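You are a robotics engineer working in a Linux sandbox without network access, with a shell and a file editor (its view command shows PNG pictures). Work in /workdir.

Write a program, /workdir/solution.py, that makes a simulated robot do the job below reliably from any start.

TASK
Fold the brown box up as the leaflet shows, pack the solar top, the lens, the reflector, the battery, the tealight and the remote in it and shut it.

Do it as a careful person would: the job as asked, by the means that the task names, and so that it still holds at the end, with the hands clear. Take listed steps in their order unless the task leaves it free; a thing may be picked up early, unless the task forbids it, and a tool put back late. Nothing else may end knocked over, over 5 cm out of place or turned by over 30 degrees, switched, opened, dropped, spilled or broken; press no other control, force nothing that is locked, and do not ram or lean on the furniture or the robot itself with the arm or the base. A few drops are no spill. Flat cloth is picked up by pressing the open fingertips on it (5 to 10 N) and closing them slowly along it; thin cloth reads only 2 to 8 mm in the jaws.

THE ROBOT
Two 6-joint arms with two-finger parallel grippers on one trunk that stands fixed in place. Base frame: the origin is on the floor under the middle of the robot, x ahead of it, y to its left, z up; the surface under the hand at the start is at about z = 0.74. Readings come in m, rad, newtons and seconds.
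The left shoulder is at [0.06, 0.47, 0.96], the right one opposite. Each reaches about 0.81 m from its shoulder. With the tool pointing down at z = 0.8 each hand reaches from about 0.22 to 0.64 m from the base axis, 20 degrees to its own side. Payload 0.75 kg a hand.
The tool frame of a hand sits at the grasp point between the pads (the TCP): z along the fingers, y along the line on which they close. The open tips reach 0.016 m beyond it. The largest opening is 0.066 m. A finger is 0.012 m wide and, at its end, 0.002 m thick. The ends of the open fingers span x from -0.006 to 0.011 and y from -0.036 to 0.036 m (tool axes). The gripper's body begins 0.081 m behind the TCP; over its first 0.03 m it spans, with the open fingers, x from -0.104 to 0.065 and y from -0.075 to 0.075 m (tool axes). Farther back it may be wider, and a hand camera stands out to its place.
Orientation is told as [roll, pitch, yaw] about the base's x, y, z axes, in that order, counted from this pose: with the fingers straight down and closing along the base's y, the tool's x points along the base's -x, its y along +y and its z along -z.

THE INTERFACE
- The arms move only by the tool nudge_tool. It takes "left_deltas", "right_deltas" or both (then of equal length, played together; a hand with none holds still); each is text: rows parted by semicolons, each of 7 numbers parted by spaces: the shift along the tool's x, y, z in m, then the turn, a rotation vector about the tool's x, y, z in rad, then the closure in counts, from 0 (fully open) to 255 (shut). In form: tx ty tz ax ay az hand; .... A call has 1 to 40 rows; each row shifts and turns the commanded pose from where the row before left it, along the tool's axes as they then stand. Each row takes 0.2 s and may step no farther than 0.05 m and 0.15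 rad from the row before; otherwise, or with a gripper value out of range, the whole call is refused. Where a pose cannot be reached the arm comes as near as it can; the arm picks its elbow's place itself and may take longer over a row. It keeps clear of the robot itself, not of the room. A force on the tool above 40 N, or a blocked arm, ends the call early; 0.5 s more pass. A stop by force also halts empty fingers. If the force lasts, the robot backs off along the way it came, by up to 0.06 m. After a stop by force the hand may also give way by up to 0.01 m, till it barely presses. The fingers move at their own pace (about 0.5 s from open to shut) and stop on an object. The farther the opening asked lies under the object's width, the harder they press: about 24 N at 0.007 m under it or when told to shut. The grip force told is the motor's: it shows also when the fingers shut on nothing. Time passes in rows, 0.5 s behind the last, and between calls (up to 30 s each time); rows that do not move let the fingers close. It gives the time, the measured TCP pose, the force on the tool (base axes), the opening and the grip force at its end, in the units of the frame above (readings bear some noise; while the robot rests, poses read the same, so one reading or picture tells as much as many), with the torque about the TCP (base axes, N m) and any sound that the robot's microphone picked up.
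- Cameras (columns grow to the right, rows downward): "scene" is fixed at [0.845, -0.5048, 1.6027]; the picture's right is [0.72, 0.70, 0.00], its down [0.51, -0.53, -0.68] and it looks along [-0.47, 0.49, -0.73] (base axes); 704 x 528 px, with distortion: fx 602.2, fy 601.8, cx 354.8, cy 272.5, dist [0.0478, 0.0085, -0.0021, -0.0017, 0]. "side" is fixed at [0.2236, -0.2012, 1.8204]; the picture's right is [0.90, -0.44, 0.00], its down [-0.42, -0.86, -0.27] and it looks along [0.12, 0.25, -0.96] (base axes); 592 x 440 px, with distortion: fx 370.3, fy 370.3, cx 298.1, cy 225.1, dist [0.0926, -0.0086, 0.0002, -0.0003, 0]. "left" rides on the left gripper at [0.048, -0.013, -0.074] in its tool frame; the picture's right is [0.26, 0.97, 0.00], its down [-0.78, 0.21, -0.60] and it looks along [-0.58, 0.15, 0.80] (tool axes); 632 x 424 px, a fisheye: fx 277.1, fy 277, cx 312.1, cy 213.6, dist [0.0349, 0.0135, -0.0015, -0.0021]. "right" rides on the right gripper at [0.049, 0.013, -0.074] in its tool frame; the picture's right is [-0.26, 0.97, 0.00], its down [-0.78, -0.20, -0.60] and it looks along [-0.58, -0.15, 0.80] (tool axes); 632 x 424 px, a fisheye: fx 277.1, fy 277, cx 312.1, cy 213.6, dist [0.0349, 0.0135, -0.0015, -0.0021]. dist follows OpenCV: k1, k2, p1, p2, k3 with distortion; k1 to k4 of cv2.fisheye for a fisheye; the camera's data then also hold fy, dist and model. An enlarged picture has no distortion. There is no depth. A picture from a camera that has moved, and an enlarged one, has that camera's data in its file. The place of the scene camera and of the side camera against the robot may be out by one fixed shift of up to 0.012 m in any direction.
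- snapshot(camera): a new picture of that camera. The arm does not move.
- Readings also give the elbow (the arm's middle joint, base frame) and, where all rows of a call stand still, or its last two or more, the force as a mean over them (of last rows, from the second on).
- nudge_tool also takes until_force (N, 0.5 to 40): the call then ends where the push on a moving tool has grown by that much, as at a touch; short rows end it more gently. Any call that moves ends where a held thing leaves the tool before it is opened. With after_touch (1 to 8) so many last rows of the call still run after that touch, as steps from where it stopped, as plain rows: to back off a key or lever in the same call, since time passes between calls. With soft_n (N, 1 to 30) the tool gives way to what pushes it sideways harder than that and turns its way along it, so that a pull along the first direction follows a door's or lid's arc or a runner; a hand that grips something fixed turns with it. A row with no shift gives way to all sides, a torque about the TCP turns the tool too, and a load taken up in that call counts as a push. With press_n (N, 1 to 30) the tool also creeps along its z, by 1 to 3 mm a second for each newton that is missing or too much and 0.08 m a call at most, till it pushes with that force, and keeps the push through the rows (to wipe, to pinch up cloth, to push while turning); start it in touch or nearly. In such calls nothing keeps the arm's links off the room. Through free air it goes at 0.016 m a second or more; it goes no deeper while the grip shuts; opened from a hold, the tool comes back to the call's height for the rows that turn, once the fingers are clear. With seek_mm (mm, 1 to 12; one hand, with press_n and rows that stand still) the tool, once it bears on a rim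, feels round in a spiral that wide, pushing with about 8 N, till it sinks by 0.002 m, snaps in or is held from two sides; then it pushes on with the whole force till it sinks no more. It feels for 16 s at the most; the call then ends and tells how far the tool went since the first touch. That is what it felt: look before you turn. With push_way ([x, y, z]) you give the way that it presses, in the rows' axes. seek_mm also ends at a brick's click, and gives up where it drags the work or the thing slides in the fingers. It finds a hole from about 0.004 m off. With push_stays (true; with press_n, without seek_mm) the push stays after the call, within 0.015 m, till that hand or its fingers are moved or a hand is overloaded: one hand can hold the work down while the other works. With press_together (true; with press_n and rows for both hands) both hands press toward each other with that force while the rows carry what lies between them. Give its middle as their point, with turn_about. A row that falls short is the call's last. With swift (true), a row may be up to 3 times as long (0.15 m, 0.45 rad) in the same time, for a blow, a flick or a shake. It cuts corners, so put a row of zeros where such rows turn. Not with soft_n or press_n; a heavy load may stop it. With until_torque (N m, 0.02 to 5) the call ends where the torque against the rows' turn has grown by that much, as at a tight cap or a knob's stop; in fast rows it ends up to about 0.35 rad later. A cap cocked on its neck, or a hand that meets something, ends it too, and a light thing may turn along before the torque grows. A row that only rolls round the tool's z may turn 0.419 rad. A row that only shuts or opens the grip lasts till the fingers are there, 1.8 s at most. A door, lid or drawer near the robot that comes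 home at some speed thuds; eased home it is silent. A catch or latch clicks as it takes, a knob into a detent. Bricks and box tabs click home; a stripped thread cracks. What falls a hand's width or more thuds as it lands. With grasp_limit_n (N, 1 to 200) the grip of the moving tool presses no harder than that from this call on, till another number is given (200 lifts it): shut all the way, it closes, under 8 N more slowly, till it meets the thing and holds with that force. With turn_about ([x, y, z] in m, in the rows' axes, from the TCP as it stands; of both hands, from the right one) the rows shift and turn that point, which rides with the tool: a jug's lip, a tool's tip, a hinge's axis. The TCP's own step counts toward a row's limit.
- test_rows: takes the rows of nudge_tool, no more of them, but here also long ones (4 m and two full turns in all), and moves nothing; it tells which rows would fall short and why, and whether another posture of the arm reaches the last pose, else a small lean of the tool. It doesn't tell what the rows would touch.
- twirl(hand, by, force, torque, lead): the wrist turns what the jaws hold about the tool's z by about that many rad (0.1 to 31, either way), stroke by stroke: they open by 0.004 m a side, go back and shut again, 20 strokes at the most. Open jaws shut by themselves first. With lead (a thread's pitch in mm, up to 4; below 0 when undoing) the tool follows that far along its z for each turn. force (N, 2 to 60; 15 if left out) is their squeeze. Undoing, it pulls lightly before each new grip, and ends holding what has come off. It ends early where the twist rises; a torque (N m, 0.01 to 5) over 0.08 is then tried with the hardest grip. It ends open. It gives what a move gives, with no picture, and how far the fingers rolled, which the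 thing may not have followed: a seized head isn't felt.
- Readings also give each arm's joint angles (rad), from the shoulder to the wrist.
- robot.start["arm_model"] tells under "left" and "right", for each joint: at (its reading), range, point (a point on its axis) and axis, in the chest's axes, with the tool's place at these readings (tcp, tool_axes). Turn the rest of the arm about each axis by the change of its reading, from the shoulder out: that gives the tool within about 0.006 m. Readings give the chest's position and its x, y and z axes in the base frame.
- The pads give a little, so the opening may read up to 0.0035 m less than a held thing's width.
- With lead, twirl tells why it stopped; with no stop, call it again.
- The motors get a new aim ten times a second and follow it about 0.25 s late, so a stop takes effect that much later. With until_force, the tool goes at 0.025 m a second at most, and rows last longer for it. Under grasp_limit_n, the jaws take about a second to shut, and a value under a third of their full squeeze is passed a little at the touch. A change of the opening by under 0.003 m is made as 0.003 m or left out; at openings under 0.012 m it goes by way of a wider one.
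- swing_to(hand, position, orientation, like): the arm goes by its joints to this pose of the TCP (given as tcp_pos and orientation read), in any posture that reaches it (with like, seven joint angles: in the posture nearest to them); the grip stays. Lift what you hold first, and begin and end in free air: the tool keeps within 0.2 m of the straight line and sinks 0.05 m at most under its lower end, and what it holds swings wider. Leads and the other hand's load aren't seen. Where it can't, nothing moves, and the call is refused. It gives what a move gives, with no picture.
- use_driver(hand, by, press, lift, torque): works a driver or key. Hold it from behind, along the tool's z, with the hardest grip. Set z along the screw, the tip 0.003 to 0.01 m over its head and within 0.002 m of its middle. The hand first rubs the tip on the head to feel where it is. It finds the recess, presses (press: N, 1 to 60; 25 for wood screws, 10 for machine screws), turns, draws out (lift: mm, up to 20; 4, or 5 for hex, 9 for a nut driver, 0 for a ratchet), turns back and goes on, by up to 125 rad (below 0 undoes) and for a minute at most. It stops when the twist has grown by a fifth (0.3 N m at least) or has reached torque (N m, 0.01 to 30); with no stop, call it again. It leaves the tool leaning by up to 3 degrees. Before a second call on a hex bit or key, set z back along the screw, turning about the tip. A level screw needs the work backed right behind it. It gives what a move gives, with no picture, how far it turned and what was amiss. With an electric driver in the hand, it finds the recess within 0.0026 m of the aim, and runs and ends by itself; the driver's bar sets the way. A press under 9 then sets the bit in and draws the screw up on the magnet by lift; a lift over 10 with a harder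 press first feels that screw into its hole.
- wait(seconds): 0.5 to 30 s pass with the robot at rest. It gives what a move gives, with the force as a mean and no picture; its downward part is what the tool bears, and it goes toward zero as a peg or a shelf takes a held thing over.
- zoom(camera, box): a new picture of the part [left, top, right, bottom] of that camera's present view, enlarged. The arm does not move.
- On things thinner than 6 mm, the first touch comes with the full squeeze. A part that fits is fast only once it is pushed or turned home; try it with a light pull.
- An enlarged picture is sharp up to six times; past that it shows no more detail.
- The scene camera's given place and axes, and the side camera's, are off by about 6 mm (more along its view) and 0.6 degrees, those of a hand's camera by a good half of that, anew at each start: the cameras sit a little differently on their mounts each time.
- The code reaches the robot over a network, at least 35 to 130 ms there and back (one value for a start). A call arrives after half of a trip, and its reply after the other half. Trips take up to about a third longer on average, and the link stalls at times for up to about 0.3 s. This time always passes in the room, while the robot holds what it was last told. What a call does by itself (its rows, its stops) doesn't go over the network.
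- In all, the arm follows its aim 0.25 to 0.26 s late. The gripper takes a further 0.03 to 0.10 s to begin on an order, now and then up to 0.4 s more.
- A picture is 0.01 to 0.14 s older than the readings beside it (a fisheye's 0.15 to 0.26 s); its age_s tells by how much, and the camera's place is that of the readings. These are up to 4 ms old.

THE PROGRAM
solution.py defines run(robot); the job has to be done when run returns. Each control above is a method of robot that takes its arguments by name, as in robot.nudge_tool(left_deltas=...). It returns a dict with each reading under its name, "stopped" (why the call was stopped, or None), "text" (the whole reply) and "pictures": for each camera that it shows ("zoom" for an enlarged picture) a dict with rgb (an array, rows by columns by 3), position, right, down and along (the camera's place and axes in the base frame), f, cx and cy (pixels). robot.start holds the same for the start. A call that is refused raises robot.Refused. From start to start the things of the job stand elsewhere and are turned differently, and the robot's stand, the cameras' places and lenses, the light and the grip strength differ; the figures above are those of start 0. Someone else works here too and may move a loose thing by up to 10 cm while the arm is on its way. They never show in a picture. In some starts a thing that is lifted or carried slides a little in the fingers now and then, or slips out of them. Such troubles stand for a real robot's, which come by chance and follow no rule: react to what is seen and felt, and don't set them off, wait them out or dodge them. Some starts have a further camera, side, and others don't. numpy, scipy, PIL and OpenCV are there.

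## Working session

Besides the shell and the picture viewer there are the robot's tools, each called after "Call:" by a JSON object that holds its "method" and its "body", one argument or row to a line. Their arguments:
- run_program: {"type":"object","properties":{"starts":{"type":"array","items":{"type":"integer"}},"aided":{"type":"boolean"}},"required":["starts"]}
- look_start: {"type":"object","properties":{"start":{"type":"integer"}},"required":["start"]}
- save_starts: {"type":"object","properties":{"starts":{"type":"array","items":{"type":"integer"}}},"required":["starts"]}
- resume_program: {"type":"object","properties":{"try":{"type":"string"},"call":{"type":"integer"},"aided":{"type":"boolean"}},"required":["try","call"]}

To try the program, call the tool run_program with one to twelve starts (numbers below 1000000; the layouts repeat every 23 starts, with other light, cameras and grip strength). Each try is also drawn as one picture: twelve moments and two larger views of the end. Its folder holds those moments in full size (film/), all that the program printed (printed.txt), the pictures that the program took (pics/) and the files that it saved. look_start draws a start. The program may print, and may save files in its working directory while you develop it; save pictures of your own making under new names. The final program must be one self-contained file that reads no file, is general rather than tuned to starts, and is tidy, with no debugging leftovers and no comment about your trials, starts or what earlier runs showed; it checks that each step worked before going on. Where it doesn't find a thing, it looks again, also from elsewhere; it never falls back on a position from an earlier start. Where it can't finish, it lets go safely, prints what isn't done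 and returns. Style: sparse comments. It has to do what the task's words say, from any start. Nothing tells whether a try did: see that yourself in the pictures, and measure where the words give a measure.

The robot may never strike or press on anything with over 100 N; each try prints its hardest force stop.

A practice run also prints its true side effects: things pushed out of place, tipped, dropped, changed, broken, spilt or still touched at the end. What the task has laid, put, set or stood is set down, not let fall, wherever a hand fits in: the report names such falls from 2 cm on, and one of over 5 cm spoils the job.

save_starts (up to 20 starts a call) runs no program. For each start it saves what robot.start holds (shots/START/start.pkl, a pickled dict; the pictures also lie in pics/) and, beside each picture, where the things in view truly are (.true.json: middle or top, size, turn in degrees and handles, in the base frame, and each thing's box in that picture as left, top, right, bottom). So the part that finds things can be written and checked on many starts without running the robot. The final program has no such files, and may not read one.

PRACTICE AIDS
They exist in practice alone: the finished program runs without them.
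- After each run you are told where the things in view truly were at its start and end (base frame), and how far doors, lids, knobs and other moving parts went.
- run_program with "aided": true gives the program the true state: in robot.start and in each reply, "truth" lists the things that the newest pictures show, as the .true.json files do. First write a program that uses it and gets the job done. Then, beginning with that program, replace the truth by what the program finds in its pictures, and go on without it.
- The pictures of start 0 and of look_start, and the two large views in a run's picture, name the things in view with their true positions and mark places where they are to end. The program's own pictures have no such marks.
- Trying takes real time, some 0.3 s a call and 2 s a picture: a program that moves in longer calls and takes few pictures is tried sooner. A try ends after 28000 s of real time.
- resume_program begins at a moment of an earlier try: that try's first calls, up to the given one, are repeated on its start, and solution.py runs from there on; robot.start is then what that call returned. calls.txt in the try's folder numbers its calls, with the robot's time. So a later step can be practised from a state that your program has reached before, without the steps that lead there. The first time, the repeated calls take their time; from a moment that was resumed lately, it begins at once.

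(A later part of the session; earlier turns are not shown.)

View /tmp/a.png

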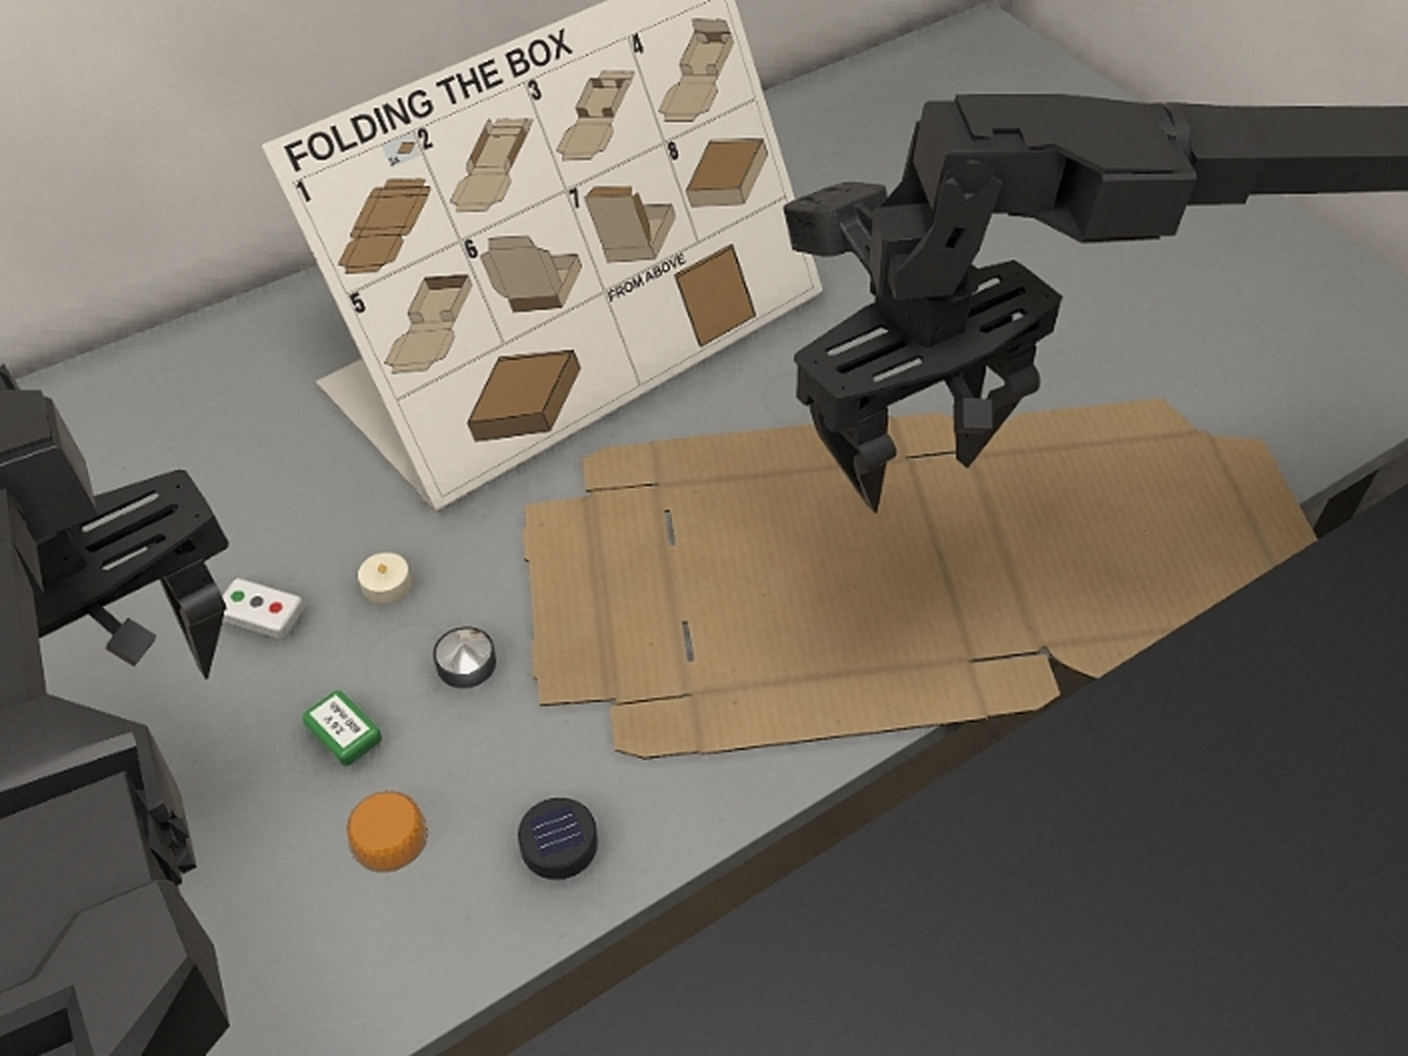

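```bash
cd /workdir; cat > solution.py <<'E'
import numpy as np, json
from PIL import Image
def run(robot):
    print([m for m in dir(robot) if not m.startswith('_')])
    print(robot.start.keys())
    print(json.dumps(robot.start.get('truth')))
    for i,b in enumerate([[140,55,280,160],[255,0,395,105],[165,110,305,215],[270,55,410,160],[250,190,450,390],[420,180,680,375]]):
        r=robot.zoom(camera='scene',box=b)
        p=r['pictures']['zoom']
        print({k:(v.shape if k=='rgb' else v) for k,v in p.items()})
        Image.fromarray(p['rgb']).save(f'z{i}.png')
    print(r.keys()); print(r['text'])
E
```

```text
(no output)
```

Call:
{"method": "run_program", "body": {
  "starts": [2],
  "aided": true
}}

```text
start 2: the program ran to its end; ended at 1 s after 6 calls; force stops 0; side effects: none; picture: runs/003_start2/film.png
truly, at the start (base frame, m): brown box middle [0.413, -0.043, 0.741], turned 154.0 degrees; solar top middle [0.316, 0.235, 0.75], turned -12.0 degrees; brown box inside top [0.412, -0.044, 0.743], turned 154.0 degrees; lens middle [0.386, 0.327, 0.751], turned -12.0 degrees; reflector middle [0.482, 0.218, 0.752], turned -16.0 degrees; battery middle [0.477, 0.318, 0.748], turned 11.0 degrees; tealight middle [0.582, 0.234, 0.753], turned 1.0 degrees; remote middle [0.608, 0.325, 0.748], turned 36.0 degrees; brown box right side middle [0.298, 0.013, 0.741], turned to 0.0 degrees (shut 90.0, open 0.0); brown box right back ear middle [0.241, -0.106, 0.741], turned to 0.0 degrees (shut 90.0, open 0.0); brown box right front ear middle [0.356, 0.132, 0.741], turned to -0.0 degrees (shut 90.0, open 0.0); brown box back wall middle [0.355, -0.162, 0.741], turned to -0.0 degrees (shut 90.0, open 0.0); stock carton middle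 [0.485, 0.645, 0.765], turned -91.0 degrees; brown box front wall middle [0.47, 0.076, 0.741], turned to -0.0 degrees (shut 90.0, open 0.0); brown box wall top middle [0.483, 0.102, 0.741], turned to -0.0 degrees (shut 90.0, open 0.0); brown box right lid wing middle [0.192, -0.228, 0.741], turned to 0.0 degrees (shut 90.0, open 0.0)
truly, at the end (base frame, m): brown box middle [0.413, -0.043, 0.741], turned 154.0 degrees; solar top middle [0.316, 0.235, 0.75], turned -12.0 degrees; brown box inside top [0.412, -0.044, 0.743], turned 154.0 degrees; lens middle [0.386, 0.327, 0.751], turned -12.0 degrees; reflector middle [0.482, 0.218, 0.752], turned -16.0 degrees; battery middle [0.477, 0.318, 0.748], turned 11.0 degrees; tealight middle [0.582, 0.234, 0.753], turned 1.0 degrees; remote middle [0.608, 0.325, 0.748], turned 36.0 degrees; brown box right side middle [0.298, 0.013, 0.741], turned to 0.0 degrees (shut 90.0, open 0.0); brown box right back ear middle [0.241, -0.106, 0.741], turned to 0.0 degrees (shut 90.0, open 0.0); brown box right front ear middle [0.356, 0.132, 0.741], turned to -0.0 degrees (shut 90.0, open 0.0); brown box back wall middle [0.355, -0.162, 0.741], turned to -0.0 degrees (shut 90.0, open 0.0); stock carton middle [0.485, 0.645, 0.765], turned -91.0 degrees; brown box front wall middle [0.47, 0.076, 0.741], turned to -0.0 degrees (shut 90.0, open 0.0); brown box wall top middle [0.483, 0.102, 0.741], turned to -0.0 degrees (shut 90.0, open 0.0); brown box right lid wing middle [0.192, -0.228, 0.741], turned to 0.0 degrees (shut 90.0, open 0.0)
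truly, parts that move: brown box right side turns from 90 (shut) to 0 (open) degrees: 0 at the start, 0 to 0 on the way, 0 at the end; brown box right back ear turns from 90 (shut) to 0 (open) degrees: 0 at the start, 0 to 0 on the way, 0 at the end; brown box right front ear turns from 90 (shut) to 0 (open) degrees: -0 at the start, -0 to -0 on the way, -0 at the end; brown box back wall turns from 90 (shut) to 0 (open) degrees: -0 at the start, -0 to -0 on the way, -0 at the end; brown box front wall turns from 90 (shut) to 0 (open) degrees: -0 at the start, -0 to -0 on the way, -0 at the end; brown box wall top turns from 90 (shut) to 0 (open) degrees: -0 at the start, -0 to -0 on the way, -0 at the end; brown box right lid wing turns from 90 (shut) to 0 (open) degrees: 0 at the start, 0 to 0 on the way, 0 at the end
0.366, -0.139, 0.741], "now": -0.0, "shut_open": [90.0, 0.0]}, {"name": "stock carton", "centre": [0.485, 0.645, 0.765], "size": [0.1, 0.16, 0.05], "yaw": -91.0, "tilt": 0, "foot_top_z": [0.74, 0.79]}, {"name": "brown box front wall", "centre": [0.47, 0.076, 0.741], "moves": "turns", "axis": [0.9, -0.44, 0.0], "pivot": [0.459, 0.053, 0.741], "now": -0.0, "shut_open": [90.0, 0.0]}, {"name": "brown box wall top", "centre": [0.483, 0.102, 0.741], "moves": "turns", "axis": [0.9, -0.44, 0.0], "pivot": [0.481, 0.099, 0.741], "now": -0.0, "shut_open": [90.0, 0.0]}, {"name": "brown box right lid wing", "centre": [0.192, -0.228, 0.741], "handles": [[0.174, -0.232, 0.741]], "moves": "turns", "axis": [0.44, 0.9, 0.0], "pivot": [0.212, -0.234, 0.741], "now": 0.0, "shut_open": [90.0, 0.0]}]
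{'position': array([-0.1072,  0.3913,  1.6017]), 'right': array([-0.5496, -0.8354,  0.    ]), 'down': array([-0.6453,  0.4246, -0.6351]), 'along': array([ 0.5305, -0.3491, -0.7725]), 'f': 3494.5, 'cx': 1073.6, 'cy': 1085.2, 'age_s': 0.037, 'rgb': (525, 704, 3)}
{'position': array([-0.1072,  0.3913,  1.6017]), 'right': array([-0.5496, -0.8354,  0.    ]), 'down': array([-0.6453,  0.4246, -0.6351]), 'along': array([ 0.5305, -0.3491, -0.7725]), 'f': 3513.0, 'cx': 501.2, 'cy': 1365.2, 'age_s': 0.04, 'rgb': (525, 704, 3)}
{'position': array([-0.1072,  0.3913,  1.6017]), 'right': array([-0.5496, -0.8354,  0.    ]), 'down': array([-0.6453,  0.4246, -0.6351]), 'along': array([ 0.5305, -0.3491, -0.7725]), 'f': 3483.4, 'cx': 948.6, 'cy': 810.9, 'age_s': 0.044, 'rgb': (525, 704, 3)}
{'position': array([-0.1072,  0.3913,  1.6017]), 'right': array([-0.5496, -0.8354,  0.    ]), 'down': array([-0.6453,  0.4246, -0.6351]), 'along': array([ 0.5305, -0.3491, -0.7725]), 'f': 3504.7, 'cx': 426.0, 'cy': 1089.9, 'age_s': 0.047, 'rgb': (525, 704, 3)}
{'position': array([-0.1072,  0.3913,  1.6017]), 'right': array([-0.5496, -0.8354,  0.    ]), 'down': array([-0.6453,  0.4246, -0.6351]), 'along': array([ 0.5305, -0.3491, -0.7725]), 'f': 1824.4, 'cx': 364.2, 'cy': 216.3, 'age_s': 0.017, 'rgb': (525, 704, 3)}
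{'position': array([-0.1072,  0.3913,  1.6017]), 'right': array([-0.5496, -0.8354,  0.    ]), 'down': array([-0.6453,  0.4246, -0.6351]), 'along': array([ 0.5305, -0.3491, -0.7725]), 'f': 1872.3, 'cx': -170.0, 'cy': 248.6, 'age_s': 0.041, 'rgb': (525, 704, 3)}
dict_keys(['stopped', 'text', '2.69 times; it has an f, cx and cy of its own', 'truth', 'pictures'])
2.69 times; it has an f, cx and cy of its own
```

```bash
cd /workdir; ls -R runs/003_start2; cat runs/003_start2/calls.txt; head -c 1500 runs/003_start2/printed.txt; python3 -c "
from PIL import Image
W=Image.new('RGB',(1408,1050))
for i in range(4): W.paste(Image.open(f'runs/003_start2/z{i}.png'),((i%2)*704,(i//2)*525))
W.save('/tmp/a.png')
W=Image.new('RGB',(1408,525))
for i in range(2): W.paste(Image.open(f'runs/003_start2/z{i+4}.png'),((i%2)*704,(i//2)*525))
W.save('/tmp/b.png')
"
```

```text
runs/003_start2:
calls.txt
film
film.png
pics
printed.txt
solution.py
z0.png
z1.png
z2.png
z3.png
z4.png
z5.png

runs/003_start2/film:
00_0s.png
01_0s.png
02_0s.png
03_0s.png
04_0s.png
05_0s.png
06_1s.png
07_1s.png
08_1s.png
09_1s.png
10_1s.png
11_1s.png

runs/003_start2/pics:
000_left.json
000_left.png
000_right.json
000_right.png
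000_scene.json
000_scene.png
000_side.json
000_side.png
001_zoom.json
001_zoom.png
002_zoom.json
002_zoom.png
003_zoom.json
003_zoom.png
004_zoom.json
004_zoom.png
005_zoom.json
005_zoom.png
006_zoom.json
006_zoom.png
1 0.1 s zoom
2 0.3 s zoom
3 0.6 s zoom
4 0.9 s zoom
5 1.1 s zoom
6 1.4 s zoom
['Refused', 'start']
dict_keys(['stopped', 'text', 'clock', 'left_tcp_pos', 'left_orientation', 'left_ft_force', 'left_ft_torque', 'left_finger_gap', 'left_finger_force', 'left_joint angles', 'left_elbow', 'right_tcp_pos', 'right_orientation', 'right_ft_force', 'right_ft_torque', 'right_finger_gap', 'right_finger_force', 'right_joint angles', 'right_elbow', 'chest position', 'chest axes', 'truth', 'pictures', 'arm_model'])
[{"name": "brown box", "centre": [0.413, -0.043, 0.741], "size": [0.203, 0.213, 0.003], "yaw": 154.0, "tilt": 0, "foot_top_z": [0.74, 0.743]}, {"name": "solar top", "centre": [0.316, 0.235, 0.75], "size": [0.052, 0.052, 0.02], "yaw": -12.0, "tilt": 0, "foot_top_z": [0.74, 0.76]}, {"name": "brown box inside", "top": [0.412, -0.044, 0.743], "size": [0.176, 0.176], "yaw": 154.0}, {"name": "lens", "centre": [0.386, 0.327, 0.751], "size": [0.051, 0.051, 0.022], "yaw": -12.0, "tilt": 0, "foot_top_z": [0.74, 0.762]}, {"name": "reflector", "centre": [0.482, 0.218, 0.752], "size": [0.044, 0.044, 0.025], "yaw": -16.0, "tilt": 0, "foot_top_z": [0.74, 0.765]}, {"name": "battery", "centre": [0.477, 0.318, 0.748], "size": [0.052, 0.034, 0.017], "yaw": 11.0, "tilt": 0, "foot_top_z": [0.74, 0.757]}, {"name": "tealight", "centre": [0.582, 0.234, 0.753], "size": [0.038, 0.038, 0.026], "yaw": 1.0, "tilt": 0, "foot_top_z": [0.74, 0.766]}, {"name": "remote", "centre": [0.608, 0.325, 0.748], "size": [0.058, 0.034, 0.016], "yaw": 36.0, "tilt": 0, "foot_top_z": [0.74, 0.756]}, {"n
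```

View /tmp/a.png

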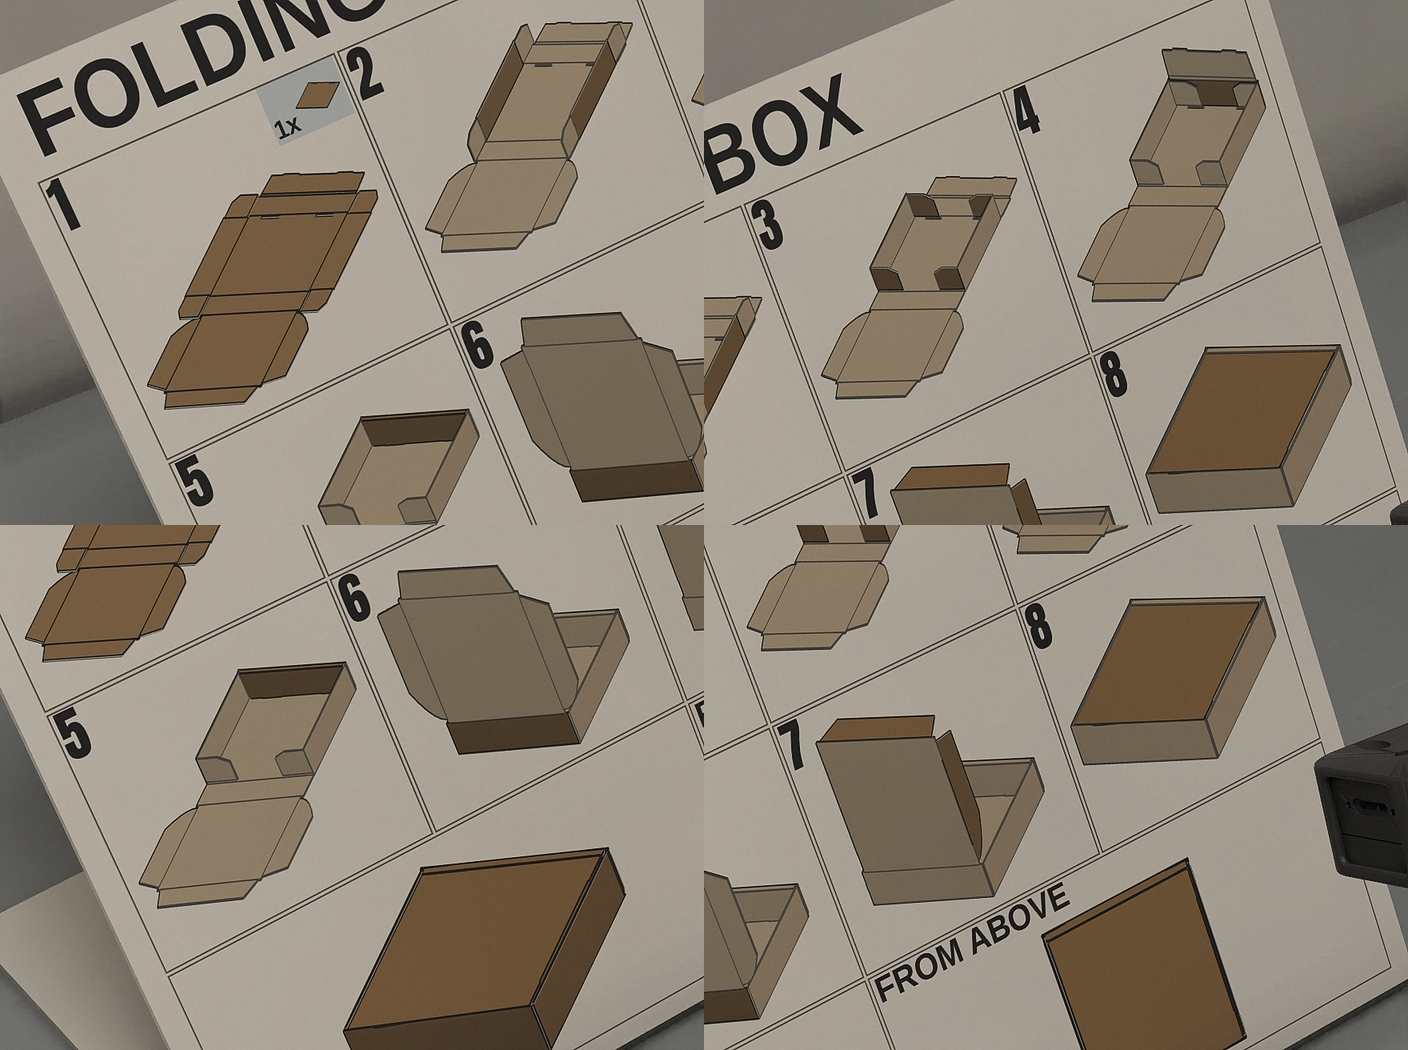

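View /tmp/b.png

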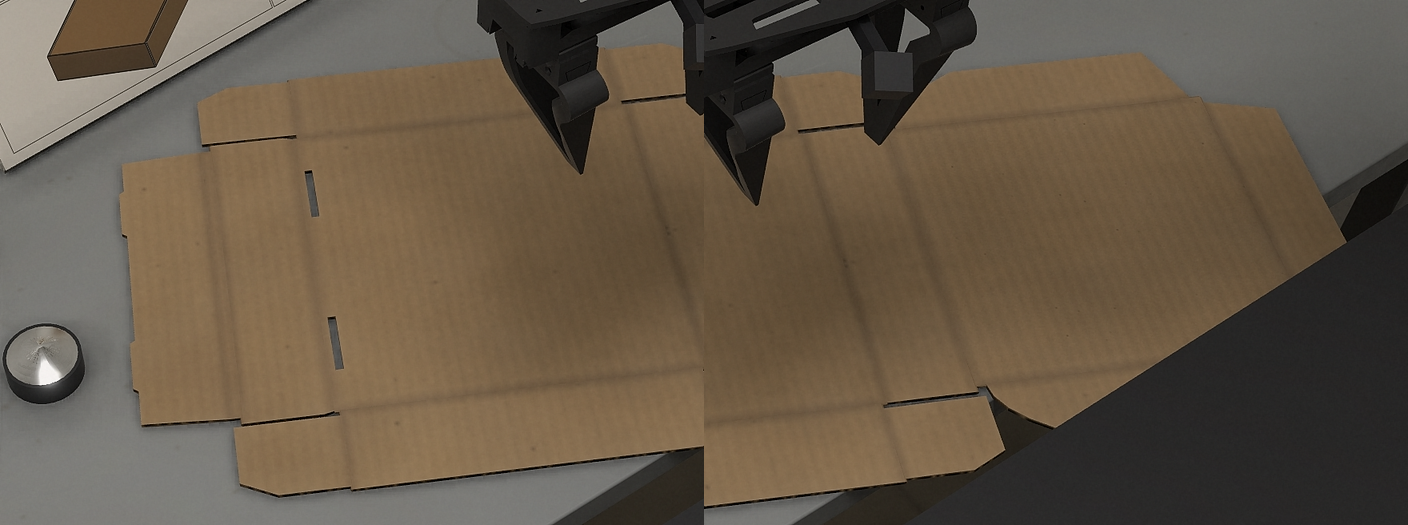

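```bash
mkdir -p /workdir/dev && cd /workdir/dev && pip list 2>/dev/null | head -40; cat > geo0.py <<'E'
import pickle, json, glob
import numpy as np, cv2
from collections import defaultdict
acc=defaultdict(list)
for i in range(23):
    th={}
    for f in glob.glob(f'../shots/{i}/pics/*.true.json'):
        for t in json.load(open(f))['things']: th[t['name']]=t
    b=th['brown box']; c=np.array(b['centre'][:2])
    # refine yaw by the pivots
    fw=np.array(th['brown box wall top']['pivot'][:2]); bw=np.array(th['brown box back wall']['pivot'][:2])
    ey=(bw-fw)/np.linalg.norm(bw-fw); ex=np.array([ey[1],-ey[0]])
    for n,t in th.items():
        if 'pivot' in t:
            for k in ('pivot','centre','handles'):
                if k in t:
                    p=np.array(t[k]).ravel()[:2]-c
                    acc[n,k].append([p@ex,p@ey])
    print(i,len(th),[n[10:] for n in th if 'left' in n or n.endswith('lid')])
for k,v in sorted(acc.items()): print(k,len(v),np.round(np.mean(v,0),4),np.round(np.std(v,0),4))
E
python3 geo0.py
```

```text
0 16 []
1 16 []
2 16 []
3 16 ['left side']
4 16 ['left side']Traceback (most recent call last):
  File "/workdir/dev/geo0.py", line 11, in <module>
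    fw=np.array(th['brown box wall top']['pivot'][:2]); bw=np.array(th['brown box back wall']['pivot'][:2])
                                                                    ~~^^^^^^^^^^^^^^^^^^^^^^^
KeyError: 'brown box back wall'
```

```bash
cd /workdir/dev && cat > vis.py <<'E'
import numpy as np, cv2, pickle, json
def project(cam,P):
    P=np.asarray(P,float)-np.asarray(cam['position'])
    X=P@np.asarray(cam['right']);Y=P@np.asarray(cam['down']);Z=P@np.asarray(cam['along'])
    m=cam.get('model'); f=cam['f']; fy=cam.get('fy',f)
    if m=='fisheye':
        r=np.hypot(X,Y)+1e-12; th=np.arctan2(r,Z); k=cam['dist']
        td=th*(1+k[0]*th**2+k[1]*th**4+k[2]*th**6+k[3]*th**8)
        x=X/r*td;y=Y/r*td
    else:
        x=X/Z;y=Y/Z
        if m=='radial':
            k1,k2,p1,p2,k3=cam['dist']; r2=x*x+y*y; g=1+k1*r2+k2*r2**2+k3*r2**3
            x,y=x*g+2*p1*x*y+p2*(r2+2*x*x), y*g+p1*(r2+2*y*y)+2*p2*x*y
    return np.stack([f*x+cam['cx'],fy*y+cam['cy']],-1)
def top(cam,x0=0.0,x1=0.95,y0=-0.65,y1=0.65,res=0.002,z=0.74):
    xs=np.arange(x1,x0,-res); ys=np.arange(y1,y0,-res)
    X,Y=np.meshgrid(xs,ys,indexing='ij')
    uv=project(cam,np.stack([X,Y,np.full_like(X,z)],-1)).astype(np.float32)
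    return cv2.remap(cam['rgb'],uv[...,0],uv[...,1],cv2.INTER_LINEAR)
E
python3 - <<'E'
from vis import *
from PIL import Image
ims=[]
for i in [0,3,6,8,16,19]:
    s=pickle.load(open(f'../shots/{i}/start.pkl','rb'))
    im=top(s['pictures']['side']).copy()
    for x in np.arange(0.1,0.95,0.1):
        r=int((0.95-x)/0.002); cv2.line(im,(0,r),(650,r),(255,255,0),1) if abs(x*10%2)<0.01 or abs(x*10%2-2)<0.01 else None; cv2.putText(im,f'{x:.1f}',(2,r),0,0.4,(255,0,0))
    for y in np.arange(-0.6,0.61,0.2):
        c=int((0.65-y)/0.002); cv2.line(im,(c,0),(c,475),(255,255,0),1); cv2.putText(im,f'{y:.1f}',(c,12),0,0.4,(255,0,0))
    ims.append(im)
Image.fromarray(np.vstack([np.hstack(ims[:3]),np.hstack(ims[3:])])).save('/tmp/a.png')
E
```

```text
(no output)
```

View /tmp/a.png

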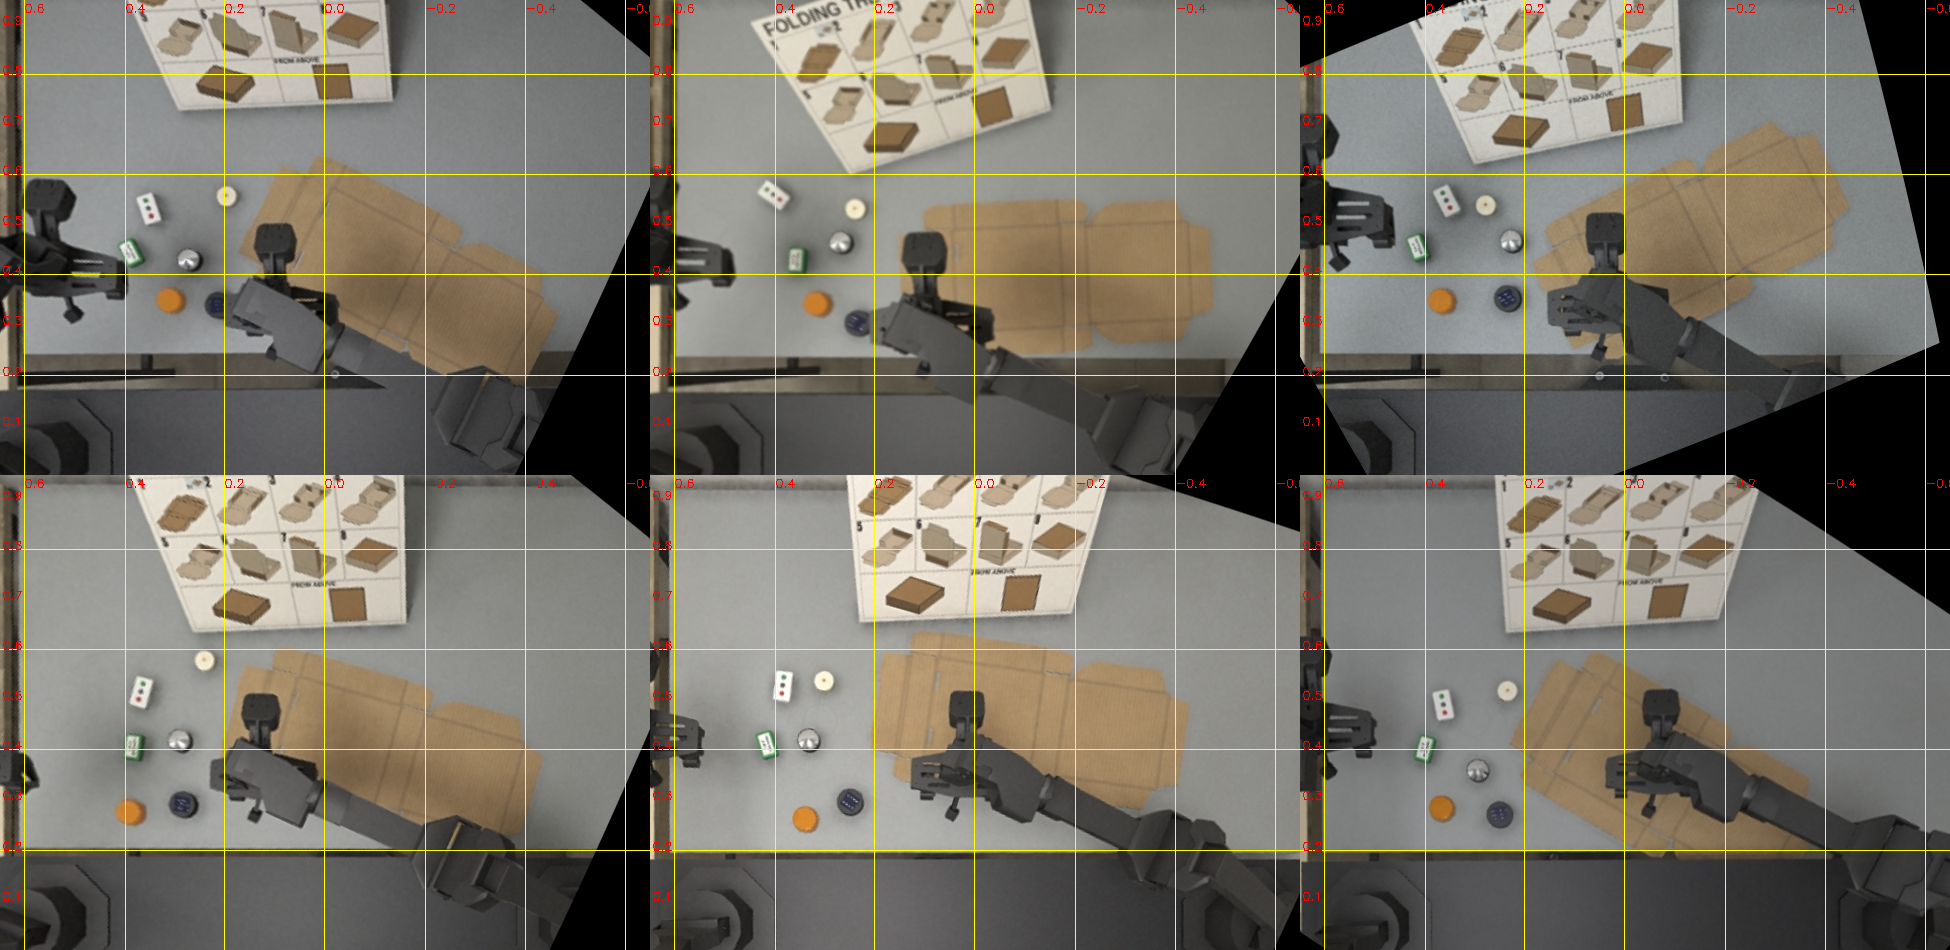

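```bash
cd /workdir/dev && sed -i "s/fw=np.array(th\['brown box wall top'\].*/a=np.radians(b['yaw'])/; s/ey=(bw-fw).*/ex=np.array([np.cos(a),np.sin(a)]); ey=np.array([-ex[1],ex[0]])/; /print(i,len(th)/d" geo0.py && python3 geo0.py; python3 - <<'E'
import pickle, numpy as np
for i in [0,5]:
    s=pickle.load(open(f'../shots/{i}/start.pkl','rb'))
    for h in ('left','right'):
        m=s['arm_model'][h]; P=np.array(m['point']+[m['tcp']])
        print(np.round(np.linalg.norm(np.diff(P,axis=0),axis=1),4))
E
```

```text
('brown box back wall', 'centre') 20 [0.0003 0.1323] [0.0008 0.0004]
('brown box back wall', 'pivot') 20 [0.0003 0.1067] [0.0006 0.0003]
('brown box front wall', 'centre') 23 [-0.0002 -0.1323] [0.0006 0.0005]
('brown box front wall', 'pivot') 23 [-1.000e-04 -1.065e-01] [0.0006 0.0004]
('brown box inner wall', 'centre') 20 [-0.0003 -0.1896] [0.0008 0.0004]
('brown box inner wall', 'handles') 20 [-0.0004 -0.2067] [0.0011 0.0005]
('brown box inner wall', 'pivot') 20 [-1.000e-04 -1.644e-01] [0.0008 0.0004]
('brown box left back ear', 'centre') 1 [-0.1257  0.133 ] [0. 0.]
('brown box left back ear', 'handles') 1 [-0.1159  0.1543] [0. 0.]
('brown box left back ear', 'pivot') 1 [-0.1274  0.1046] [0. 0.]
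('brown box left front ear', 'centre') 8 [-0.1272 -0.1322] [0.0005 0.0005]
('brown box left front ear', 'handles') 8 [-0.117  -0.1549] [0.0005 0.0006]
('brown box left front ear', 'pivot') 8 [-0.128  -0.1028] [0.0004 0.0005]
('brown box left side', 'centre') 11 [-0.1271  0.0002] [0.0004 0.0006]
('brown box left side', 'pivot') 11 [-1.014e-01  1.000e-04] [0.0006 0.0006]
('brown box lid', 'centre') 1 [0.0019 0.2593] [0. 0.]
('brown box lid', 'pivot') 1 [0.0012 0.1577] [0. 0.]
('brown box right back ear', 'centre') 22 [0.1272 0.1314] [0.0008 0.0007]
('brown box right back ear', 'handles') 22 [0.1231 0.1535] [0.0009 0.0005]
('brown box right back ear', 'pivot') 22 [0.128 0.103] [0.0006 0.0007]
('brown box right front ear', 'centre') 23 [ 0.1269 -0.1326] [0.0007 0.0006]
('brown box right front ear', 'handles') 23 [ 0.1226 -0.1554] [0.0007 0.0006]
('brown box right front ear', 'pivot') 23 [ 0.1276 -0.1033] [0.0005 0.0007]
('brown box right lid wing', 'centre') 5 [0.1184 0.2624] [0.0008 0.0006]
('brown box right lid wing', 'handles') 5 [0.1333 0.2741] [0.0009 0.0003]
('brown box right lid wing', 'pivot') 5 [0.0981 0.2592] [0.0008 0.0005]
('brown box right side', 'centre') 23 [ 0.1272 -0.0002] [0.0003 0.0007]
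('brown box right side', 'pivot') 23 [ 0.1016 -0.0002] [0.0003 0.0006]
('brown box wall top', 'centre') 22 [-0.0002 -0.1612] [0.0007 0.0004]
('brown box wall top', 'pivot') 22 [-0.0002 -0.1575] [0.0008 0.0004]
[0.048  0.     0.3058 0.2    0.0999 0.1048 0.095 ]
[0.0481 0.     0.3058 0.2001 0.0999 0.1047 0.095 ]
[0.048  0.     0.3058 0.2    0.1    0.1048 0.0949]
[0.048  0.     0.3059 0.2    0.1    0.1047 0.095 ]
```

```bash
cd /workdir
cat > solution.py <<'E'
import numpy as np, json
from PIL import Image
def show(r):
    print(r['text']); print('pics', list(r.get('pictures',{})), 'keys', [k for k in r if k not in ('text',)])
    print('----')
def run(robot):
    r=robot.nudge_tool(left_deltas='0 0 0 0 0 0 0'); show(r)
    r=robot.nudge_tool(right_deltas='0 -0.04 0 0 0 0 0;'*9+'0 0 0 0 0 0 0', left_deltas='0 0.01 0 0 0 0 0;'*9+'0 0 0 0 0 0 0'); show(r)
    r=robot.nudge_tool(right_deltas='0 0 0 0 0 0 0'); show(r)
    r=robot.nudge_tool(right_deltas='0 0 0 0 0 0 0'); show(r)
    r=robot.test_rows(right_deltas='0 0 0 0 0 0 0'); show(r)
    r=robot.test_rows(right_deltas='-0.5 0 0 0 0 0 0'); show(r)
    r=robot.wait(seconds=1); show(r)
    r=robot.snapshot(camera='scene'); show(r)
    r=robot.swing_to(hand='right', position=[0.25,-0.6,1.05], orientation=[0,0,0]); show(r)
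    r=robot.snapshot(camera='scene')
    for i,b in enumerate([[300,180,480,345],[200,140,400,290],[120,100,320,250]]):
        r=robot.zoom(camera='scene',box=b)
E
python3 -c "
from PIL import Image
Image.open('shots/13/pics/000_scene.png').save('/tmp/a.png')"
```

```text
(no output)
```

Call:
{"method": "run_program", "body": {
  "starts": [13]
}}

```text
start 13: the program ran to its end; ended at 10 s after 13 calls; force stops 0; side effects: none; picture: runs/004_start13/film.png
truly, at the start (base frame, m): brown box middle [0.434, -0.043, 0.741], turned -156.0 degrees; solar top middle [0.34, 0.212, 0.75], turned 16.0 degrees; brown box inside top [0.434, -0.044, 0.743], turned -156.0 degrees; lens middle [0.308, 0.296, 0.751], turned -15.0 degrees; reflector middle [0.447, 0.241, 0.752], turned 12.0 degrees; battery middle [0.435, 0.347, 0.748], turned 5.0 degrees; tealight middle [0.541, 0.195, 0.753], turned 31.0 degrees; remote middle [0.514, 0.377, 0.748], turned -11.0 degrees; brown box right front ear middle [0.264, 0.027, 0.741], turned to -0.0 degrees (shut 90.0, open 0.0); brown box front wall middle [0.38, 0.078, 0.741], turned to -0.0 degrees (shut 90.0, open 0.0); brown box wall top middle [0.368, 0.105, 0.741], turned to -0.0 degrees (shut 90.0, open 0.0); brown box inner wall middle [0.357, 0.13, 0.741], turned to 0.0 degrees (shut 90.0, open 0.0); brown box right side middle [0.317, -0.094, 0.741], turned to 0.0 degrees (shut 90.0, open 0.0); brown box left front ear middle [0.496, 0.13, 0.741], turned to -0.0 degrees (shut 90.0, open 0.0); brown box right back ear middle [0.371, -0.215, 0.741], turned to 0.0 degrees (shut 90.0, open 0.0); brown box left side middle [0.55, 0.009, 0.741], turned to 0.0 degrees (shut 90.0, open 0.0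)
truly, at the end (base frame, m): brown box middle [0.434, -0.043, 0.741], turned -156.0 degrees; solar top middle [0.34, 0.212, 0.75], turned 16.0 degrees; brown box inside top [0.434, -0.044, 0.743], turned -156.0 degrees; lens middle [0.308, 0.296, 0.751], turned -15.0 degrees; reflector middle [0.447, 0.241, 0.752], turned 12.0 degrees; battery middle [0.435, 0.347, 0.748], turned 5.0 degrees; tealight middle [0.541, 0.195, 0.753], turned 31.0 degrees; remote middle [0.514, 0.377, 0.748], turned -11.0 degrees; stock carton middle [0.485, 0.645, 0.765], turned -91.0 degrees; brown box right lid wing middle [0.433, -0.331, 0.741], turned to 0.0 degrees (shut 90.0, open 0.0)
truly, parts that move: brown box right front ear turns from 90 (shut) to 0 (open) degrees: -0 at the start, -0 to -0 on the way, -0 at the end; brown box front wall turns from 90 (shut) to 0 (open) degrees: -0 at the start, -0 to -0 on the way, -0 at the end; brown box wall top turns from 90 (shut) to 0 (open) degrees: -0 at the start, -0 to -0 on the way, -0 at the end; brown box inner wall turns from 90 (shut) to 0 (open) degrees: 0 at the start, 0 to 0 on the way, 0 at the end; brown box right side turns from 90 (shut) to 0 (open) degrees: 0 at the start, 0 to 0 on the way, 0 at the end; brown box left front ear turns from 90 (shut) to 0 (open) degrees: -0 at the start, -0 to -0 on the way, -0 at the end; brown box right back ear turns from 90 (shut) to 0 (open) degrees: 0 at the start, 0 to 0 on the way, 0 at the end; brown box left side turns from 90 (shut) to 0 (open) degrees: 0 at the start, 0 to 0 on the way, 0 at the end
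 no clear posture reaches the last pose from here)
pics [] keys ['stopped', 'right hand would fall short', 'pictures']
----
clock: 7.1
left_tcp_pos: [0.2998, 0.4673, 1.0457]
left_orientation: [-0.004, 0.012, 0.0]
left_ft_force: [7.0, -0.7, 2.2]
left_mean force: [7.24, -0.58, 2.31]
left_ft_torque: [0.09, -0.15, 0.0]
left_finger_gap: 0.0659
left_finger_force: 0.0
left_joint angles: [0.009, -0.386, 0.0, 2.007, 0.003, 1.532, 0.007]
left_elbow: [0.0029, 0.47, 1.26]
right_tcp_pos: [0.2863, -0.3327, 0.9836]
right_orientation: [-0.004, 0.007, 0.003]
right_ft_force: [5.8, 4.1, -0.7]
right_mean force: [6.61, 4.7, -0.25]
right_ft_torque: [0.06, -0.22, 0.02]
right_finger_gap: 0.0659
right_finger_force: 0.1
right_joint angles: [0.545, -0.269, 0.0, 2.115, 0.0, 1.304, 0.539]
right_elbow: [0.041, -0.482, 1.265]
chest position: [-0.0001, -0.0001, 0.9601]
chest axes: [[1.0, 0.0, 0.0], [0.0, 1.0, 0.0], [0.0, 0.0, 1.0]]
pics [] keys ['stopped', 'clock', 'left_tcp_pos', 'left_orientation', 'left_ft_force', 'left_mean force', 'left_ft_torque', 'left_finger_gap', 'left_finger_force', 'left_joint angles', 'left_elbow', 'right_tcp_pos', 'right_orientation', 'right_ft_force', 'right_mean force', 'right_ft_torque', 'right_finger_gap', 'right_finger_force', 'right_joint angles', 'right_elbow', 'chest position', 'chest axes', 'pictures']
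----
taken
pics ['scene'] keys ['stopped', 'taken', 'pictures']
----
clock: 9.3
left_tcp_pos: [0.2998, 0.4673, 1.0456]
left_orientation: [-0.004, 0.012, 0.0]
left_ft_force: [6.2, 0.0, 1.3]
left_ft_torque: [0.09, -0.13, 0.03]
left_finger_gap: 0.0659
left_finger_force: 0.0
left_joint angles: [0.009, -0.386, 0.0, 2.007, 0.003, 1.532, 0.007]
left_elbow: [0.0019, 0.47, 1.26]
right_tcp_pos: [0.2495, -0.5986, 1.0423]
right_orientation: [0.012, 0.017, 0.0]
right_ft_force: [1.9, -1.0, -4.7]
right_ft_torque: [-0.02, -0.24, -0.03]
right_finger_gap: 0.0659
right_finger_force: 0.1
right_joint angles: [-0.597, -0.415, 0.0, 2.04, 0.0, 1.538, -0.597]
right_elbow: [0.005, -0.433, 1.259]
chest position: [-0.0001, -0.0001, 0.9601]
chest axes: [[1.0, 0.0, 0.0], [0.0, 1.0, 0.0], [0.0, 0.0, 1.0]]
pics [] keys ['stopped', 'clock', 'left_tcp_pos', 'left_orientation', 'left_ft_force', 'left_ft_torque', 'left_finger_gap', 'left_finger_force', 'left_joint angles', 'left_elbow', 'right_tcp_pos', 'right_orientation', 'right_ft_force', 'right_ft_torque', 'right_finger_gap', 'right_finger_force', 'right_joint angles', 'right_elbow', 'chest position', 'chest axes', 'pictures']
----
```

```bash
cd /workdir; grep -v -E "chest|elbow|finger|torque|joint" runs/004_start13/printed.txt | cut -c1-330 | sed -e 's/keys.*//' | head -75; ls runs/004_start13/pics | grep png | tr '\n' ' '
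```

```text
clock: 0.8
left_tcp_pos: [0.2985, 0.3786, 1.0468]
left_orientation: [0.002, 0.01, -0.002]
left_ft_force: [4.0, -1.6, 1.9]
left_mean force: [2.18, -1.13, 1.7]
right_tcp_pos: [0.2866, 0.0288, 0.9794]
right_orientation: [-0.016, 0.007, 0.003]
right_ft_force: [3.1, 4.2, 0.8]
right_mean force: [1.41, 3.8, 0.95]
----
clock: 3.4
left_tcp_pos: [0.3003, 0.4673, 1.046]
left_orientation: [-0.004, 0.011, 0.0]
left_ft_force: [8.6, -0.1, 2.5]
right_tcp_pos: [0.2869, -0.3319, 0.9839]
right_orientation: [-0.004, 0.005, 0.004]
right_ft_force: [6.8, 3.9, -0.4]
----
clock: 4.4
left_tcp_pos: [0.3002, 0.4673, 1.0459]
left_orientation: [-0.004, 0.011, 0.0]
left_ft_force: [8.1, -0.6, 2.7]
left_mean force: [8.37, -0.6, 2.99]
right_tcp_pos: [0.2867, -0.3325, 0.9837]
right_orientation: [-0.004, 0.007, 0.003]
right_ft_force: [7.7, 5.5, 0.6]
right_mean force: [7.47, 4.85, -0.34]
----
clock: 5.2
left_tcp_pos: [0.3001, 0.4673, 1.0458]
left_orientation: [-0.004, 0.011, 0.0]
left_ft_force: [7.5, 0.5, 2.8]
left_mean force: [7.9, -0.6, 2.66]
right_tcp_pos: [0.2866, -0.3325, 0.9837]
right_orientation: [-0.004, 0.007, 0.003]
right_ft_force: [7.3, 6.0, -0.1]
right_mean force: [7.22, 4.79, -0.15]
----
every row is in reach
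pics [] 
----
right hand would fall short: row 1 (row 1: the arm is stretched; short by 0.181 m and 0.0 rad; no clear posture reaches the last pose from here)
pics [] 
----
clock: 7.1
left_tcp_pos: [0.2998, 0.4673, 1.0457]
left_orientation: [-0.004, 0.012, 0.0]
left_ft_force: [7.0, -0.7, 2.2]
left_mean force: [7.24, -0.58, 2.31]
right_tcp_pos: [0.2863, -0.3327, 0.9836]
right_orientation: [-0.004, 0.007, 0.003]
right_ft_force: [5.8, 4.1, -0.7]
right_mean force: [6.61, 4.7, -0.25]
----
taken
pics ['scene'] 
----
clock: 9.3
left_tcp_pos: [0.2998, 0.4673, 1.0456]
left_orientation: [-0.004, 0.012, 0.0]
left_ft_force: [6.2, 0.0, 1.3]
right_tcp_pos: [0.2495, -0.5986, 1.0423]
right_orientation: [0.012, 0.017, 0.0]
right_ft_force: [1.9, -1.0, -4.7]
----
000_left.png 000_right.png 000_scene.png 000_side.png 009_scene.png 011_scene.png 012_zoom.png 013_zoom.png 014_zoom.png 
```

```bash
cd /workdir/dev; cat >> vis.py <<'E'
from PIL import Image
def load(path):
    c=json.load(open(path+'.json')); c={k:(np.array(v) if isinstance(v,list) else v) for k,v in c.items()}
    c['rgb']=np.array(Image.open(path+'.png').convert('RGB')); return c
def boxview(cam,cx,cy,yaw,x0=-0.18,x1=0.18,y0=-0.25,y1=0.44,res=0.0004,z=0.743):
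    ys=np.arange(y0,y1,res); xs=np.arange(x0,x1,res)
    X,Y=np.meshgrid(xs,ys,indexing='ij'); c,s=np.cos(yaw),np.sin(yaw)
    uv=project(cam,np.stack([cx+c*X-s*Y,cy+s*X+c*Y,np.full_like(X,z)],-1)).astype(np.float32)
    return cv2.remap(cam['rgb'],uv[...,0],uv[...,1],cv2.INTER_CUBIC)
E
python3 - <<'E'
from vis import *
ims=[boxview(load(f'../runs/004_start13/pics/{n}_zoom'),0.434,-0.043,np.radians(-156)) for n in ('012','013','014')]
im=ims[0].copy()
for o in ims[1:]:
    m=cv2.erode((im.sum(2)>0).astype(np.uint8),np.ones((7,7)))==0; im[m]=o[m]
Image.fromarray(im).save('/tmp/a.png'); print(im.shape)
E
```

```text
(900, 1725, 3)
```

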